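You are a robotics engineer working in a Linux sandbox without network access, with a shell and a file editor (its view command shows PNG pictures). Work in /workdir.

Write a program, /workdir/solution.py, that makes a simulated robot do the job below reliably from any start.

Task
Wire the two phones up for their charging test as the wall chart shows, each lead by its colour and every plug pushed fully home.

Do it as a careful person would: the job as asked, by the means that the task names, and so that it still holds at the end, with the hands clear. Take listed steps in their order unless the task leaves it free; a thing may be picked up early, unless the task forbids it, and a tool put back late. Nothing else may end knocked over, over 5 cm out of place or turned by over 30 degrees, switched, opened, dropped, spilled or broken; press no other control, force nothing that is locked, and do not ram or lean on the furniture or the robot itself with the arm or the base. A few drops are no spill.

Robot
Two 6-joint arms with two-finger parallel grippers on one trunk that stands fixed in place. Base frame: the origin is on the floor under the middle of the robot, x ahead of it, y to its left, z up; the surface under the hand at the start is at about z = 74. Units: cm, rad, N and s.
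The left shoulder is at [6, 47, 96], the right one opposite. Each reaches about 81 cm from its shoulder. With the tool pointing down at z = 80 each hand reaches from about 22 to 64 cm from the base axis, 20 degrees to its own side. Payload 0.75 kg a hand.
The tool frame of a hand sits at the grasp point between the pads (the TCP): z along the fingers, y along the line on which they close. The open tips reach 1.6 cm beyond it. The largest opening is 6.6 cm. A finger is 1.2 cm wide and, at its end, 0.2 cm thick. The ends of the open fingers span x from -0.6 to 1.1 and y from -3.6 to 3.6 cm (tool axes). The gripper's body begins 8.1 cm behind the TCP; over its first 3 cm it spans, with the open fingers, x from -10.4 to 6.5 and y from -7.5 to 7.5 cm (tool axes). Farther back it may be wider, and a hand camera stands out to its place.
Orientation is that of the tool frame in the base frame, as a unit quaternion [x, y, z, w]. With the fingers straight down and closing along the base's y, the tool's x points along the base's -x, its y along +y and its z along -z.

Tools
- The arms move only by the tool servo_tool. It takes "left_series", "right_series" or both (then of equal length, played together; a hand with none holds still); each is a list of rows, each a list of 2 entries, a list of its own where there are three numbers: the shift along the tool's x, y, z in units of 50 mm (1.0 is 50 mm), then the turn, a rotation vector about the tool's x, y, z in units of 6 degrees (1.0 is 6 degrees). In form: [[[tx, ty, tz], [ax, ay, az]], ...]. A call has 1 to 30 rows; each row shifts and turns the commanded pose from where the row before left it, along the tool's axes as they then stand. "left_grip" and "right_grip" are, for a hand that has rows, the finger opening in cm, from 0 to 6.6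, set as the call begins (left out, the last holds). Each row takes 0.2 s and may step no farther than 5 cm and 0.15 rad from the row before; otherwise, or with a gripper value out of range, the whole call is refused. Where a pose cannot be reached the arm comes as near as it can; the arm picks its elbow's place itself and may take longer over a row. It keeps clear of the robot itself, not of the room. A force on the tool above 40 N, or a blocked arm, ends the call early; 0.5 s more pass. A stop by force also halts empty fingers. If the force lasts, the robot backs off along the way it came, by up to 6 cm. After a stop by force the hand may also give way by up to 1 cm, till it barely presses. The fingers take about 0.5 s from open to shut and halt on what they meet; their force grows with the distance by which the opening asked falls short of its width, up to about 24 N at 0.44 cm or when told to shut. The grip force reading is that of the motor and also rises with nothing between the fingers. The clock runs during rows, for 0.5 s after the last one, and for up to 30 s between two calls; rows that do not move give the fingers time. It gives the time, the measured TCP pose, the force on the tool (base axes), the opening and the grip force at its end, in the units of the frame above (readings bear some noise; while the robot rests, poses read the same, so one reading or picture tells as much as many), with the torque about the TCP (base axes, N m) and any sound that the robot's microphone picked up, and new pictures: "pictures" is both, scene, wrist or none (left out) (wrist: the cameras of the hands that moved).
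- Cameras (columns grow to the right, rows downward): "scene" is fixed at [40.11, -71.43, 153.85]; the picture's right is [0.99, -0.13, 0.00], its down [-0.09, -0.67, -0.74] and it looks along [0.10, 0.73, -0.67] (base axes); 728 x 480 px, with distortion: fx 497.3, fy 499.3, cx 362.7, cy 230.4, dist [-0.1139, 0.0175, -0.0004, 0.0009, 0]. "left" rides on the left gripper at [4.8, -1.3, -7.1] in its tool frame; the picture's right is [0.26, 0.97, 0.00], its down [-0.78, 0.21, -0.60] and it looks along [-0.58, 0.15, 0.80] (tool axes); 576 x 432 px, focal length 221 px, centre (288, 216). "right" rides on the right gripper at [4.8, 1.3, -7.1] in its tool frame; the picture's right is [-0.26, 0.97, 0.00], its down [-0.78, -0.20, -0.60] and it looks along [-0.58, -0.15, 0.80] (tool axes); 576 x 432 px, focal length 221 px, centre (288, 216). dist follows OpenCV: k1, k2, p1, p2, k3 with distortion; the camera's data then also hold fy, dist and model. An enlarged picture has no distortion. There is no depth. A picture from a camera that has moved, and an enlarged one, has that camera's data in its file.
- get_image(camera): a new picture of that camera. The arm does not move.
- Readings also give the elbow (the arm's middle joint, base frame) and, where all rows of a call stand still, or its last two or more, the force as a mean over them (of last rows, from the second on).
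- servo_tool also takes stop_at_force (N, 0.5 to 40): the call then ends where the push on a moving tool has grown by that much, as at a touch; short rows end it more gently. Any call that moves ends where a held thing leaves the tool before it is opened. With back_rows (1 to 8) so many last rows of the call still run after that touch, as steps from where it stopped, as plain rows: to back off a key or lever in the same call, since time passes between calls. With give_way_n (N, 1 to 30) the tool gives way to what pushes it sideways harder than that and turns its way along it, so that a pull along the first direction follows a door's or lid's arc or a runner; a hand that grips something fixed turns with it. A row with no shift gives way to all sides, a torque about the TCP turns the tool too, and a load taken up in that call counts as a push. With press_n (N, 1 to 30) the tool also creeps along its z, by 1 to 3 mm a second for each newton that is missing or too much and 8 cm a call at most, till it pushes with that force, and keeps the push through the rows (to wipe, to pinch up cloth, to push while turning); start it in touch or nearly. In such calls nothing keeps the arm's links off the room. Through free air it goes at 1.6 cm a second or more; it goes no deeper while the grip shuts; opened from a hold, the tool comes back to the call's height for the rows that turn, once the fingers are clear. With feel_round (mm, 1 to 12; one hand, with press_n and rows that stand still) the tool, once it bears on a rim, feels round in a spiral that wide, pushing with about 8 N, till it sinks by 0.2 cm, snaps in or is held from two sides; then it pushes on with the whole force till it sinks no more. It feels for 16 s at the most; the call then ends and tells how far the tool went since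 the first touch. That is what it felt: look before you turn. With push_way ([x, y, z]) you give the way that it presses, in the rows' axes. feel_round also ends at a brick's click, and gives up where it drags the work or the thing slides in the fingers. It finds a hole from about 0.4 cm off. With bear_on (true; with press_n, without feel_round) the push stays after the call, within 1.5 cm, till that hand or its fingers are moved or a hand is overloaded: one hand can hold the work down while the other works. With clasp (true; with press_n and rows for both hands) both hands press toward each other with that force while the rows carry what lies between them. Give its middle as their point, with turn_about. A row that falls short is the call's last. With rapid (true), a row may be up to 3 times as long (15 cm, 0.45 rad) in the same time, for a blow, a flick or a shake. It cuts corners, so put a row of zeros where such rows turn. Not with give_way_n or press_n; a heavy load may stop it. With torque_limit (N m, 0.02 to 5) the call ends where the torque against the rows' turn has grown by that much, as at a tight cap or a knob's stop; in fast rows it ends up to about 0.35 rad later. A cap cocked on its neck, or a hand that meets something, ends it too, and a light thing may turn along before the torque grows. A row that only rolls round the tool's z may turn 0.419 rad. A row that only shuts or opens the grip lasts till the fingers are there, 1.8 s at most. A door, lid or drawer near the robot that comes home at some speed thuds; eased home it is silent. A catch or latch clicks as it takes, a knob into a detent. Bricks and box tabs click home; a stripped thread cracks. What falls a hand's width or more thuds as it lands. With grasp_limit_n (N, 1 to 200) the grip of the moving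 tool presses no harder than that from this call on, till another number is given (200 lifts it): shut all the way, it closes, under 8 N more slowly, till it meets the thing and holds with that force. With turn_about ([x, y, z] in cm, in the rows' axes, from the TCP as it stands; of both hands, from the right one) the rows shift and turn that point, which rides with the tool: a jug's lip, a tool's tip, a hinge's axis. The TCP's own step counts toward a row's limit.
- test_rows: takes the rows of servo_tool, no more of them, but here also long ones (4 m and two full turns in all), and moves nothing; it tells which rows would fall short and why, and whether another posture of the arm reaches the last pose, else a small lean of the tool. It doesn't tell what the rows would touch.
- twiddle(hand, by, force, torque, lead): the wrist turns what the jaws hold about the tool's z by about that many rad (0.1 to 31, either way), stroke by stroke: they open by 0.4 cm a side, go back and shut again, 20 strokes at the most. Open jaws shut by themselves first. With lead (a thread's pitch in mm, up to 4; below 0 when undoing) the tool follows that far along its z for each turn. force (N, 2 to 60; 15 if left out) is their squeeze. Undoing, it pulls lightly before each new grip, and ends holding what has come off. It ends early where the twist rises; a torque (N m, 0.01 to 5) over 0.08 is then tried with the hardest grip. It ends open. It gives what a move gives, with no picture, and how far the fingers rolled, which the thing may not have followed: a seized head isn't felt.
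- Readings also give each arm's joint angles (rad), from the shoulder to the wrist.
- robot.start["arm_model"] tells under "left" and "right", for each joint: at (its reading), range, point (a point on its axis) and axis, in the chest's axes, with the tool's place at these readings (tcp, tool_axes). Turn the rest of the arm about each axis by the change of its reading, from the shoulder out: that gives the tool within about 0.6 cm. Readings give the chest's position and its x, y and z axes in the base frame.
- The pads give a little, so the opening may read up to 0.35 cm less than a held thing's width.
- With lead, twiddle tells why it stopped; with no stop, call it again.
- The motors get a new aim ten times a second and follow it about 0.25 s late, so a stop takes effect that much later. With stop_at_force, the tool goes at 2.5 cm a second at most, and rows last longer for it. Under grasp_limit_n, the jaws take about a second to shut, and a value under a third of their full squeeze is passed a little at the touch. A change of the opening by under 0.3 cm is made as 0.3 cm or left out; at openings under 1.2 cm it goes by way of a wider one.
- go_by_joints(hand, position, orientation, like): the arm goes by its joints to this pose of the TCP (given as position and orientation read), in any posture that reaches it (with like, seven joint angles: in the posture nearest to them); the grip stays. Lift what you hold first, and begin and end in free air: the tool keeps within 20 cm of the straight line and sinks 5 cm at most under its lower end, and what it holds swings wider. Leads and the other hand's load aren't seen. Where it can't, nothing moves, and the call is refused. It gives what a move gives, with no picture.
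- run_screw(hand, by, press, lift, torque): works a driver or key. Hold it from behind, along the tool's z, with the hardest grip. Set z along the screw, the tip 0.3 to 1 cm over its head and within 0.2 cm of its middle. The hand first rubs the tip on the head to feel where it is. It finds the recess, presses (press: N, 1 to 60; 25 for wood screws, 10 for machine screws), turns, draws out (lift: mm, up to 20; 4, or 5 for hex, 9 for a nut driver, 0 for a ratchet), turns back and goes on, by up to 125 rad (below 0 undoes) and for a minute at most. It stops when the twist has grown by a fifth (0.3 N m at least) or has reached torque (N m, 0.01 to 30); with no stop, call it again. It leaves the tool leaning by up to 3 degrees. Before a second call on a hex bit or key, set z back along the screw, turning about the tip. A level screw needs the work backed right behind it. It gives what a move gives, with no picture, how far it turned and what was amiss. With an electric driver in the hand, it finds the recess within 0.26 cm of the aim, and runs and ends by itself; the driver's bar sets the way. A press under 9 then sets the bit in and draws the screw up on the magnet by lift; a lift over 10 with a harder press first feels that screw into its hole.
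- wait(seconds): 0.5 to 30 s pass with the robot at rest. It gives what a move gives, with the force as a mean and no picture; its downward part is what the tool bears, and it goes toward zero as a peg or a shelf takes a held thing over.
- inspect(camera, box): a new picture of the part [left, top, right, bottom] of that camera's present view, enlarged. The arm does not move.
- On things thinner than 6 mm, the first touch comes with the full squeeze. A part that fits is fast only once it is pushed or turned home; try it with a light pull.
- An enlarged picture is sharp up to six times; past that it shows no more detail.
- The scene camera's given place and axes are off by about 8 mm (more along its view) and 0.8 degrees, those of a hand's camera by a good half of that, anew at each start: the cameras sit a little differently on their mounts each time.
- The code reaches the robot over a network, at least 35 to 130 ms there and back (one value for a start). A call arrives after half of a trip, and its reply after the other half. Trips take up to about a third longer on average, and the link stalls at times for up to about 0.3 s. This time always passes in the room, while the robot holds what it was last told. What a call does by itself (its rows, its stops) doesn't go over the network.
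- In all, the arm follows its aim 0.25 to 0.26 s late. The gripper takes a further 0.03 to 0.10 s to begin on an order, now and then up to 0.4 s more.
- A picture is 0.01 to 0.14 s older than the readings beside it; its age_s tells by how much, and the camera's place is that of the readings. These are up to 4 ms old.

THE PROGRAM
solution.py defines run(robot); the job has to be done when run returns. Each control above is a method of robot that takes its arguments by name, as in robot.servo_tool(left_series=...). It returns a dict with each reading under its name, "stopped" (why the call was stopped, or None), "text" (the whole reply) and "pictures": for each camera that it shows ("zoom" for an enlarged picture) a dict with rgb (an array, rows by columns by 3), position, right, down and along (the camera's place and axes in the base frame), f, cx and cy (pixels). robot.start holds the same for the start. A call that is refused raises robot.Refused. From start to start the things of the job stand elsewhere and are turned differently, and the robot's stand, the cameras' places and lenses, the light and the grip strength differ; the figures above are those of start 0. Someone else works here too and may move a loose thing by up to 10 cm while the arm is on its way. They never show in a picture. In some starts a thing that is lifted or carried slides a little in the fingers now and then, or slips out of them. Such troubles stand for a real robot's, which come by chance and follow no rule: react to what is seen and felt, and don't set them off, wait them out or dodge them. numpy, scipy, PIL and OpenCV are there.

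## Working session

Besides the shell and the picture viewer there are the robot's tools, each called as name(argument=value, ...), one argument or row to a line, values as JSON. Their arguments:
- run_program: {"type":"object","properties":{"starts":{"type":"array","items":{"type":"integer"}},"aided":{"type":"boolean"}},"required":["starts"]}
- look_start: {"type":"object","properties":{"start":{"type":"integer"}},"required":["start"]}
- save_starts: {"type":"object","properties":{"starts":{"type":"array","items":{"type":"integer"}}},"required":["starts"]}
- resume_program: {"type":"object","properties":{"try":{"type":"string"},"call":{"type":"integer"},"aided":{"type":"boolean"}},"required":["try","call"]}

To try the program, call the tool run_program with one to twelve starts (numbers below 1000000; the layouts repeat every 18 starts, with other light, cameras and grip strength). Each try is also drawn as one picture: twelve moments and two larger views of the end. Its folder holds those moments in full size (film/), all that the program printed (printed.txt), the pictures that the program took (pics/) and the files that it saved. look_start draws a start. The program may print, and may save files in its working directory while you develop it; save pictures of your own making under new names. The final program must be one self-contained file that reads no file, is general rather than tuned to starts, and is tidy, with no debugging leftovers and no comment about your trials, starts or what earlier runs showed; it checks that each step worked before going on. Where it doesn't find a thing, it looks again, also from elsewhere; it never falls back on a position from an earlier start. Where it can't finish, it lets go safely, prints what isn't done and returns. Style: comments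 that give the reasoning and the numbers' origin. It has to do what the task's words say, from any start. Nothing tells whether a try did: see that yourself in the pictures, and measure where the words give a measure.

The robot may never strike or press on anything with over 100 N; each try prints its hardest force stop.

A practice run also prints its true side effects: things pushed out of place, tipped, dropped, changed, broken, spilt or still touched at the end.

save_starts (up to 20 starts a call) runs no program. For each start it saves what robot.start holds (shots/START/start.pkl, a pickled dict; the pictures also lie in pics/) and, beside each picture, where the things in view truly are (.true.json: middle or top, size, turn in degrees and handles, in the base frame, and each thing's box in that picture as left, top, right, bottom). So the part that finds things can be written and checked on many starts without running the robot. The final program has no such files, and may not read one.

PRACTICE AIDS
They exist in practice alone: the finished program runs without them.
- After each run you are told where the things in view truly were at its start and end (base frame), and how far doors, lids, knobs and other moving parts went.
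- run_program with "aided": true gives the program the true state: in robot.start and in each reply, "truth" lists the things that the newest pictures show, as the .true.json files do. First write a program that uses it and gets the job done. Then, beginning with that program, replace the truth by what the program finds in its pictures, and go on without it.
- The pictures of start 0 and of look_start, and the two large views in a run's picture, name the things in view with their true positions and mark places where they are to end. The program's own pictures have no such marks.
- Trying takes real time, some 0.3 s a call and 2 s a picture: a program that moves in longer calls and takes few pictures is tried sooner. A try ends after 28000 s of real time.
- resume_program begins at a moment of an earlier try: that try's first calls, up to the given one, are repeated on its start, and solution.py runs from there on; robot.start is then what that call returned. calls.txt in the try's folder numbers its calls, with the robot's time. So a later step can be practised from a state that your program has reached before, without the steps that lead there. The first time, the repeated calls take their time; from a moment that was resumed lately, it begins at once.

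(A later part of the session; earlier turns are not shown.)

```bash
cd /workdir && ls && wc -l src/*.py && cat tools/build.sh tools/final.sh && awk 'length>120 {print FILENAME": "FNR": "length}' src/*.py
```

```text
__pycache__
exp1.py
exp3.py
exp4.py
exp5.py
exp6.py
old
pics
runs
sets
shots
solution.py
src
start0
tools
view
    90 src/10_geom.py
   245 src/20_view.py
   188 src/30_shapes.py
   157 src/35_finding.py
   137 src/38_bench.py
   285 src/40_arm.py
   559 src/50_hand.py
   182 src/55_overview.py
   319 src/60_job.py
  2162 total
#!/bin/bash
cd /workdir; cat src/[0-9]*.py tools/dev.py "$@" > solution.py
python3 -m py_compile solution.py
#!/bin/bash
cd /workdir; cat src/[0-9]*.py | grep -v '#dev$' > ${1:-solution.py}; python3 -m py_compile ${1:-solution.py}; python3 tools/lint.py ${1:-solution.py}
src/50_hand.py: 173: 168
src/50_hand.py: 217: 127
src/50_hand.py: 258: 132
src/50_hand.py: 463: 123
src/55_overview.py: 49: 122
src/55_overview.py: 57: 121
src/55_overview.py: 74: 216
src/55_overview.py: 107: 122
src/60_job.py: 87: 150
```

```bash
cd /workdir && cat src/55_overview.py
```

```text
# ---------------------------------------------------------------------------
# The bench from above: which plug should go in next, and where one can wait.
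# ---------------------------------------------------------------------------


def bow(first, second):
    """Points along a lead whose plugs are at these poses. The cord is stiff and takes a smooth bow."""
    tails = [carry(plug, (-3.5, 0, 0)) for plug in (first, second)]
    out = 0.6 * np.sqrt(max(CORD_LENGTH ** 2 - np.sum((tails[0] - tails[1]) ** 2), 100))
    t = np.linspace(0, 1, 40)[:, None]
    return ((1 - t) ** 3 * tails[0] + 3 * t * (1 - t) ** 2 * (tails[0] - out * first[:3, 0])
            + 3 * t ** 2 * (1 - t) * (tails[1] - out * second[:3, 0]) + t ** 3 * tails[1])


def waist(plug):
    """Where the fingers take a plug."""
    return carry(plug, (-1.6, 0, 0))


class Overview:
    """The loose plugs as a hand sees them from above.

    The cord of a plug that is in hangs over the bench, and a finger that
    presses it down levers that plug loose. So no plug should be left to lie
    where another one's cord will hang. And a lead of the left wing must not
    get linked with one of the right: they are too short for that.
    """

    def __init__(self, hand, ends, y):
        """Look from over y, and from elsewhere while a plug of the hand's own wing is missing."""
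        self.hand, self.ends = hand, ends
        loose = sorted((end for end in ends if not end.home), key=lambda end: end.socket()[1, 3])
        leads = {colour: [end for end in loose if end.colour == colour] for colour in {end.colour for end in loose}}
        found, sought, plans = {colour: [] for colour in leads}, sorted(leads), []
        for x, aside in ((39.5, 0), (46, 0), (32, 0), (42, -14), (42, 14)):
            if sought:
                plans.append(Plan(hand.look_down(x, y + aside * hand.sign)))
                for colour in sought:
                    self.seek(plans[-1], leads[colour], found[colour], y + aside * hand.sign)
                sought = [colour for colour in sought
                          if leads[colour][0].wing == hand.sign and len(found[colour]) < len(leads[colour])]
        self.plan = plans[0]
        self.plugs = {}  # poses by end
        self.crowded = {}  # by end: is another cord in the fingers' way?
        for colour, lead in leads.items():
            for rank, end in enumerate(lead):
                fitting = sorted((plug for plug in found[colour] if plug[0] is end.shape), key=lambda plug: plug[1][1, 3])
                if fitting:
                    # Of two banana plugs the left one goes to the left socket, so the lead isn't twisted.
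                    _, self.plugs[end], self.crowded[end] = (
                        fitting[rank] if len(fitting) == len(lead) == 2
                        else min(fitting, key=lambda plug: abs(plug[1][1, 3] - end.socket()[1, 3])))

    def seek(self, plan, lead, found, y):
        """Add to `found` this lead's loose plugs near y, each checked in an enlarged picture: (shape, pose, crowded)."""
        end = lead[0]
        solids = [(box_solid((-4.5, -1.6, -1.5), (0, 1.6, 1.5)), other.socket()) for other in self.ends if other.home]
        solids += [(box_solid((-4.5, -1.0, -1.0), (1.0, 1.0, 1.0)), plug) for _, plug, _ in found]
        for device in self.hand.devices:
            depth, half, height = DEVICE_SIZES[device.name]
            solids.append((box_solid((-0.8, -half - 0.8, 0), (depth + 0.8, half + 0.8, height + 0.5)), device.pose))
        for middle in plan.plugs(end.colour, solids)[:4]:
            if abs(middle[1, 3] - y) < 30 and len(found) < len(lead):
                view, fits = self.hand.look_at(carry(middle, spots((-3, 3), (-3, 3), 0))), {}
                for rival in {end.shape: end, end.partner.shape: end.partner}.values():
                    # From afar a plug's nose can be taken for its tail.
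                    guesses = [middle @ turn("z", degrees) @ shift(x=rival.shape.length / 2) for degrees in (0, 180)]
                    starts = (slide_outline(view, rival.outline, turned(guess, 6, 2), 0.8, 0.08, (-1, 0, 1))
                              for guess in guesses)
                    fits[rival.shape] = best_fit(view, rival.outline, starts, spread(0.7, (3, 3, 8)), 0.3)
                shape, fit = max(fits.items(), key=lambda item: item[1].share)
                keep(fit); note(self.hand, "loose", end.colour, shape.name, six(fit.pose), [round(f.share, 2) for f in fits.values()], fit.count, crowded(view, shape, fit.pose), overlaid(view, shape, fit.pose))  #dev
                if fit.share > 0.55 and fit.count > 45:
                    lying = upright(*fit.pose[:2, 3], TABLE + shape.height / 2, heading(fit.pose))
                    found.append((shape, lying, crowded(view, shape, fit.pose)))

    def course(self, end):
        """Points under this end's cord, once the plug is in."""
        far = self.plugs.get(end.partner, end.partner.socket())
        return np.vstack([carry(end.socket(), spots(-np.arange(13.0), 0, 0)), bow(end.socket(), far)])

    def beyond(self, end, y):
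        """The loose plugs of the other wing that this end would be past, or abreast of, at y."""
        return [other for other, plug in self.plugs.items()
                if other.wing != end.wing and end.wing * (y - plug[1, 3]) < 1]

    def tangle(self):
        """Are the two wings' inner leads crossed, or hooked through each other? Gives (end, past), or None.

        That end's lead is on top at the foremost crossing, which is undone by
        lifting it back. Of a hook this leaves one crossing, and the plug then lies `past` the other one.
        """
        ys = {end: plug[1, 3] for end, plug in self.plugs.items()}
        pair = [min((end for end in ys if end.wing == wing), key=lambda end: wing * ys[end], default=None)
                for wing in (1, -1)]
        if None in pair:
            return None
        gap, moves = ys[pair[0]] - ys[pair[1]], pair[0].moves + pair[1].moves
        # Leads whose plugs are 14 cm apart do not meet, as they are laid out.
        if moves > 1 or gap > (1 if moves or any(end.partner.home for end in pair) else 14):
            return None
        x, y, _ = (self.plugs[pair[0]] + self.plugs[pair[1]])[:3, 3] / 2
        self.hand.look_down(28, y)
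        plan = Plan(self.hand.look_at(spots((x - 25, x + 2), (y - 10, y + 10), TABLE)))
        pieces = {end: plan.pieces(end.colour, other.colour, waist(self.plugs[end])) for end, other in (pair, pair[::-1])}
        note(self.hand, "TANGLE", gap, list(pieces.values()))  #dev
        upper, lower = sorted(pair, key=pieces.get)
        if gap < 1:
            return upper, None
        return (upper, lower) if pieces[upper][0] > 1 else None

    def covered_by(self, end):
        """The plugs that have to make way for this end, unless moved twice already."""
        y = end.socket()[1, 3]

        def in_way(other, plug):
            if other.colour == end.colour:
                return other is not end and self.side(end) * (y - plug[1, 3]) < 2.5
            # The plug that is to go in next has to come over this lead's finished bow from outside.
            enclosed = other.after is end and end.partner.home and end.spans(plug)
            return enclosed or other in self.beyond(end, y) or nearest(waist(plug), self.course(end)) < 3.0
        return [other for other, plug in self.plugs.items() if other.moves < 2 and in_way(other, plug)]

    def shuts_in(self, end):
        """Would this end close its bow round a loose plug whose socket is outside it, or leave no other choice?

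        Carried out of the bow, that plug would drag it along and pull one of its ends out.
        """
        return any(end.spans(plug) and not end.spans(other.socket())
                   and (end.partner.home or other.partner.home and other.spans(end.socket()))
                   for other, plug in self.plugs.items() if other.colour != end.colour)

    def side(self, end):
        """1 if this end goes to the left of its partner, else -1."""
        return 1 if end.socket()[1, 3] > end.partner.socket()[1, 3] else -1

    def hemmed_in(self, end):
        """Should this plug first be moved from where it lies? After two moves only failed grips count."""
        return end.snagged or end.fumbles > 1 or self.crowded[end] and end.moves < 2

    def hindrance(self, end):
        """0 if this end can go in now. Worst of all is to carry it across its own lead."""
        crossing = (end.partner in self.plugs
                    and self.side(end) * (end.socket()[1, 3] - self.plugs[end.partner][1, 3]) < 5)
        return 6 * crossing + 3.5 * self.shuts_in(end) + 2 * self.hemmed_in(end) + len(self.covered_by(end))

    def spots_for(self, end, pull, shunned=(), past=None):
        """Poses at which this end's plug can wait, the best first.

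        They are bare all round, off the cords of the `shunned` ends, on its own wing (but beyond the end `past`)
        and near to where it lies; `pull` (0 to 1) says how far nearness to its socket counts instead.
        """
        plug, socket = self.plugs[end], end.socket()
        places = spots(np.arange(34, 50.0), np.arange(-42, 43.0), plug[2, 3])
        waists = places - (1.6, 0, 0)
        worth = np.min([self.plan.room(waists) - 1.2] + [self.plan.room(waists + (x, 0, 0)) for x in (-2.5, 3)], axis=0)
        worth = 2 * np.minimum(worth, 1.8)
        for device in self.hand.devices:
            # Close to a front the cords hang high, and a plug that is let go may creep forward by 3 cm.
            half = DEVICE_SIZES[device.name][1]
            worth += 0.6 * np.minimum(nearest(places, carry(device.pose, spots(0, np.arange(-half, half), 0))), 9)
        for other in self.ends:
            limits = [self.plugs[other][1, 3]] if other in self.plugs else []
            if other.colour != end.colour and (other.home or other in (end.after, *shunned)):
                worth += np.minimum(nearest(waists, self.course(other)), 4.5)
                limits.append(other.socket()[1, 3])
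            for y in limits if other.wing != end.wing else ():
                worth += (-4 if other is past else 2) * np.clip(end.wing * (places[:, 1] - y), -3, 3)
        # It keeps to its own side of its partner, and of the plug that goes in before it and that one's bow.
        worth += np.clip(self.side(end) * (places[:, 1] - end.partner.socket()[1, 3]), -6, 6)
        if end.partner in self.plugs:
            worth += np.clip(self.side(end) * (places[:, 1] - self.plugs[end.partner][1, 3]), -4, 4)
        if end.after in self.plugs:
            y = self.plugs[end.after][1, 3]
            worth += 2 * np.clip(np.sign(plug[1, 3] - y) * (places[:, 1] - y), -3, 3)
            if end.after.partner.home:
                worth += 2 * np.clip(self.side(end.after) * (places[:, 1] - end.after.socket()[1, 3]), -3, 3)
        worth -= (1 - 0.7 * pull) * np.linalg.norm(places - plug[:3, 3], axis=1) / 6
        worth -= pull * np.abs(places[:, 1] - socket[1, 3]) / 12
        return [upright(*places[index], heading(socket)) for index in np.argsort(-worth)[:300:3]]
```

```bash
cd /workdir && cat src/60_job.py
```

```text
# ---------------------------------------------------------------------------
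# The job.
# ---------------------------------------------------------------------------


def wall_chart(supply, meter, holder):
    """The leads' ends in pairs, each with its socket."""
    ends = [End("red", BANANA, meter, "PLUS"), End("red", BANANA, supply, "PLUS"),
            End("black", BANANA, supply, "MINUS"), End("black", BANANA, meter, "MINUS"),
            End("blue", WIDE, meter, "OUT B"), End("blue", SMALL, holder, "blue phone"),
            End("white", WIDE, meter, "OUT A"), End("white", SMALL, holder, "white phone")]
    for index, end in enumerate(ends):
        end.partner = ends[index ^ 1]
    # The two USB leads have to cross. In this order the white one stays on top, and they do not get linked.
    for earlier, later in ((4, 6), (6, 5), (5, 7)):
        ends[later].after = ends[earlier]
    return ends


def fit_offsets(hands, devices, sightings):
    """Set the joints' offsets and the devices' poses so that the sightings agree. Gives how far each still misses.

    The joints read up to 6 degrees wrong, which puts the hand up to 4 cm off.
    But the devices stand still and level on the table, whichever hand sees
    them from wherever. A sighting is (hand, device, told pose, joint readings,
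    device's pose in the tool's frame), and should be good to 0.2 cm and 0.7 degrees.
    """
    def misses(values):
        for hand, offsets in zip(hands, values[:12].reshape(2, 6)):
            hand.set_offsets(offsets)
        for device, (x, y, degrees) in zip(devices, values[12:].reshape(-1, 3)):
            device.pose = upright(x, y, TABLE, degrees)
        return np.array([twist(inverse(device.pose @ middle) @ told @ hand.chain.slant(angles) @ seen @ middle)
                         for hand, device, told, angles, seen in sightings]) / spread(0.2, 0.7)

    middle = shift(z=4)
    first = np.r_[np.zeros(12), np.ravel([(*device.pose[:2, 3], heading(device.pose)) for device in devices])]
    best = least_squares(lambda values: np.r_[values[:12] / np.radians(3), misses(values).ravel()], first,
                         loss="soft_l1", x_scale="jac").x
    return np.abs(misses(best)).max(1)


# The hand's (pitch, yaw, roll) in degrees for sighting the meter and its own device, spread over those of the work.
METER_SIGHTS = ((48, -20, 0), (72, 0, 0), (58, 15, -25), (60, -25, 30))
OWN_SIGHTS = ((46, 0, 0), (64, -20, 20))
MOST_SETBACKS = 6


class Job:
    def __init__(self, robot):
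        self.devices = supply, self.meter, holder = [Device(name) for name in ("supply", "meter", "holder")]
        self.ends = wall_chart(*self.devices)
        self.hands = left, right = [Hand(robot, side, self.devices) for side in ("left", "right")]
        left.twin, right.twin = right, left
        # Each hand watches over the leads between the meter and the device on its own side.
        self.own = {left: supply, right: holder}
        self.watcher = right  # the hand on whose side the work goes on
        self.calibrated = False
        self.end = None  # the end in hand

    def use(self, hand):
        """Only one arm moves about over the bench at a time."""
        hand.twin.park()
        hand.parked = False
        return hand

    def waiting(self):
        return [end for end in self.ends if not end.home and end.setbacks < MOST_SETBACKS]

    # -- Finding --------------------------------------------------------------

    def calibrate(self):
        """Find the devices and the arms' offsets, and once more if the sightings do not agree."""
        for _ in range(2):
            sightings = []
            for hand in self.hands:
                self.use(hand).survey([self.meter, self.own[hand]])
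                for device, sights in ((self.meter, METER_SIGHTS), (self.own[hand], OWN_SIGHTS)):
                    seen = [hand.sight(device, *angles) for angles in sights if device.sure]
                    sightings += [(hand, device, *sighting) for sighting in seen if sighting]
            self.survey()
            note_sightings(self, sightings)  #dev
            if all(sum(sighting[0] is hand for sighting in sightings) >= 3 for hand in self.hands):
                misses = fit_offsets(self.hands, self.devices, sightings)
                note(None, "CALIBRATED", misses, *(np.degrees(hand.chain.offsets) for hand in self.hands), *(six(d.pose) for d in self.devices))  #dev
                self.calibrated = np.percentile(misses, 80) < 3.5
                if self.calibrated:
                    return
        raise Setback("the devices cannot be made out well enough")

    def survey(self):
        """Find the devices that are in doubt. What the nearer hand cannot find, the other looks for."""
        for anything in (False, True):
            for hand in (self.watcher, self.watcher.twin):
                missing = [device for device in self.devices
                           if not device.sure and (anything or device in (self.meter, self.own[hand]))]
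                if missing:
                    self.use(hand).survey(missing)
        for device in self.devices:
            if device.pose is None:
                raise Setback(f"the {device.name} is not to be seen")
            device.level()
            device.sure = True

    # -- Choosing -------------------------------------------------------------

    def options(self, hand):
        """The ends on this hand's side that are due and whose plugs it sees: (hindrance, end, overview)."""
        waiting = self.waiting()
        ends = [end for end in waiting if end.wing == hand.sign and end.after not in waiting]
        if not ends:
            return []
        overview = Overview(self.use(hand), self.ends, (self.meter.pose + self.own[hand].pose)[1, 3] / 2)
        seen = [end for end in ends if end in overview.plugs]
        note(hand, "OPTIONS", [(e.colour, e.device.name, int(overview.hindrance(e))) for e in seen])  #dev
        for end in ends if not seen else ():
            end.setbacks += 2
            end.trouble = "the plug is not to be seen"
            # It may have stayed in the socket's mouth at the last try. The check at the end will show that.
            end.home = end.hand is not None and end.setbacks < MOST_SETBACKS
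        return [(overview.hindrance(end) + 0.6 * end.setbacks, end, overview) for end in seen]

    def ways(self, hand, end):
        """The ways in which this hand can put this end in, with the other one's help at the meter.

        Each is (merit, pitch, roll), the best first. Under 40 degrees of pitch
        the hand's camera would sweep the table.
        """
        ways, helper = [], hand.twin
        holds = helper.holds(self.meter) if end.device is self.meter else None
        for end.roll in (0, -15, 15, -30, 30) if end.shape.round else (0,):
            for pitch in range(40, 77, 6):
                merit = hand.putting_merit(end, pitch)
                if merit > 0 and holds:
                    hold_merit, _ = helper.best_hold(end, end.socket() @ end.grip(pitch), holds)
                    merit = np.sqrt(merit) * (0.1 + hold_merit)
                if merit > 0:
                    ways.append((merit, pitch, end.roll))
        end.roll = 0
        return sorted(ways, reverse=True)

    def best_way(self, end, ways, plug):
        """Of both hands' ways, the best for a plug that lies at `plug`: (merit, hand, pitch, roll)."""
        best = (0.0, None, 0, 0)
        for hand in self.hands:
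            takings = {}
            for merit, pitch, roll in ways[hand]:
                if merit > best[0]:
                    if pitch not in takings:
                        takings[pitch] = np.sqrt(max(0.0, hand.taking_merit(plug @ end.grip(pitch))))
                    if merit * takings[pitch] > best[0]:
                        best = (merit * takings[pitch], hand, pitch, roll)
        return best

    # -- Doing ----------------------------------------------------------------

    def seat(self, hand, end, push):
        """Run `push` on the held plug, with the other hand on the meter if it goes there, and let go."""
        end.hand, helper, hold = hand, hand.twin, None
        if end.device is self.meter:
            _, hold = helper.best_hold(end, end.socket() @ inverse(hand.held), helper.holds(self.meter))
        try:
            if hold is not None:
                helper.hold_down(hold)
            push(end)
            end.home = True
        finally:
            hand.relax()
            if not end.home:
                hand.draw_out(end)
            if hold is not None:
                helper.release()
        hand.let_go(end)

    def plug_in(self, hand, end, overview):
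        plug = overview.plugs[end]
        try:
            plug = self.use(hand).grasp(end, plug, end.pitch)
            hand.lift()
            hand.check_grip(end)
            hand.bring(end)
            self.seat(hand, end, hand.put_in)
        finally:
            if hand.held is not None:
                # A bare spot gives the next try a better start.
                hand.put_down(end, next((place for place in overview.spots_for(end, 0)
                                         if hand.taking_merit(place @ end.grip(end.pitch)) > 0.1), plug))

    def lay_aside(self, end, overview, places, will_do=lambda place: True):
        """Move a plug to the first of these places that will do, with whichever hand can."""
        self.end, plug = end, overview.plugs[end]
        end.moves += 1
        # Upright fingers have their whole ends at one height, which a high grip needs.
        high = overview.crowded[end] or end.snagged
        pitches = (82, 72, 90, 64, 56, 48, 40) if high else (64, 56, 76, 88, 48, 40)
        grips = [(hand, pitch) for hand in (overview.hand, overview.hand.twin) for pitch in pitches
                 if end.fumbles < 2 and hand.taking_merit(plug @ end.grip(pitch)) > 0.05]
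        for place in filter(will_do, places):
            for hand, pitch in grips:
                if hand.taking_merit(place @ end.grip(pitch)) > 0.1:
                    note(hand, "ASIDE", end, six(plug), six(place), pitch, high)  #dev
                    try:
                        self.use(hand).grasp(end, plug, pitch, high)
                        hand.lift(3.0 if high else 0.0)
                    finally:
                        if hand.held is not None:
                            hand.put_down(end, place)
                    return
        if grips:
            raise Setback("there is no place to lay the plug aside")
        end.fumbles = 0
        for grip in (shift(x=-behind) @ end.grip(pitch) for behind in (3, 5, 7) for pitch in (56, 72)):
            for hand in (overview.hand, overview.hand.twin):
                if hand.taking_merit(plug @ grip) > 0.05:
                    note(hand, "DRAW", end, six(plug), six(grip))  #dev
                    return self.use(hand).draw_back(end, plug, grip)
        raise Setback("the plug cannot be reached")

    def connect(self, end, overview):
        """Put this end's plug in, or else clear the way for that."""
        self.end, covered, tangle = end, overview.covered_by(end), overview.tangle()
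        if tangle:
            upper, past = tangle
            return self.lay_aside(upper, overview, overview.spots_for(upper, 0, past=past))
        if overview.hemmed_in(end):
            return self.lay_aside(end, overview, overview.spots_for(end, 0))
        if covered:
            return self.lay_aside(covered[0], overview, overview.spots_for(covered[0], 0, (end, end.partner)))
        ways = {hand: self.ways(hand, end) for hand in self.hands}
        ideal = max((way[0] for way in sum(ways.values(), [])), default=0)
        merit, hand, end.pitch, end.roll = self.best_way(end, ways, overview.plugs[end])
        note(overview.hand, "PLAN", end, merit, hand and hand.side, end.pitch, end.roll, ideal)  #dev
        # A way that is far worse than the ideal one is not worth the move that it saves.
        if merit > 0.4 * ideal / (1 + end.moves):
            return self.plug_in(hand, end, overview)
        if not ideal or end.moves > 4:
            raise Setback("the socket cannot be reached with the plug")
        end.roll = 0

        def will_do(place):
            # Let go, the plug swings away from its partner by up to 40 degrees as the lead straightens.
            swung = place @ turn("z", 35 * overview.side(end))
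            return all(self.best_way(end, ways, plug)[0] > 0.5 * ideal for plug in (place, swung))
        return self.lay_aside(end, overview, overview.spots_for(end, 1), will_do)

    def step(self):
        """Do the least hindered end, staying on one side of the bench while that goes well."""
        if not self.calibrated:
            self.calibrate()
        self.survey()
        options = []
        for hand in (self.watcher, self.watcher.twin):
            if not any(option[0] == 0 for option in options):
                options += self.options(hand)
        if options:
            _, end, overview = min(options, key=lambda option: option[0])
            self.watcher = overview.hand
            self.connect(end, overview)

    def check(self, end):
        """Look whether this plug is still home and square, and push it home again if it is not. True if it was."""
        self.survey()
        self.end, hand = end, self.use(end.hand)
        depths = []
        for seen in (hand.see_seated(end, nearer) for nearer in (0, 3)):
            if seen is not None:
                # The depth is seen to 0.1 cm, and a cord's pull leans a USB plug that is home by some degrees.
                if seen[0, 3] > -0.15 and seen[0, 0] > np.cos(np.radians(9)):
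                    return True
                depths.append(seen[0, 3])
        end.trouble = "it has come loose"
        end.setbacks += 1
        if depths:
            hand.grasp_at_socket(end, np.mean(depths))
        end.home = False
        try:
            if depths:
                self.seat(hand, end, hand.put_back_in)
        finally:
            if hand.held is not None:
                hand.put_down(end, end.device.pose @ shift(-8, end.place[1, 3], end.shape.height / 2))
        return False

    def attempt(self, action, *arguments):
        """Run one step. After a setback the devices are sought anew, as one of them may have been moved."""
        self.end = None
        try:
            return action(*arguments)
        except Setback as setback:
            note(self.hands[0], "SETBACK", self.end, setback)  #dev
            for end in [self.end] if self.end else self.waiting():
                end.setbacks += 1
                end.trouble = str(setback)
            for device in self.devices:
                device.sure = False
            return False

    def do(self):
        for _ in range(4):
            while self.waiting():
                self.attempt(self.step)
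            seated = sorted((end for end in self.ends if end.home),
                            key=lambda end: (end.hand.parked, end.socket()[1, 3]))
            doubtful = [end for end in seated if not self.attempt(self.check, end)]
            if not doubtful:
                break
        for hand in self.hands:
            self.attempt(hand.park)
        for end in self.ends:
            if not end.home or end in doubtful:
                print(f"Not done: {end}: {end.trouble}.")


def run(robot):
    robot = Log(robot)  #dev
    Job(robot).do()
    finish(robot)  #dev
```

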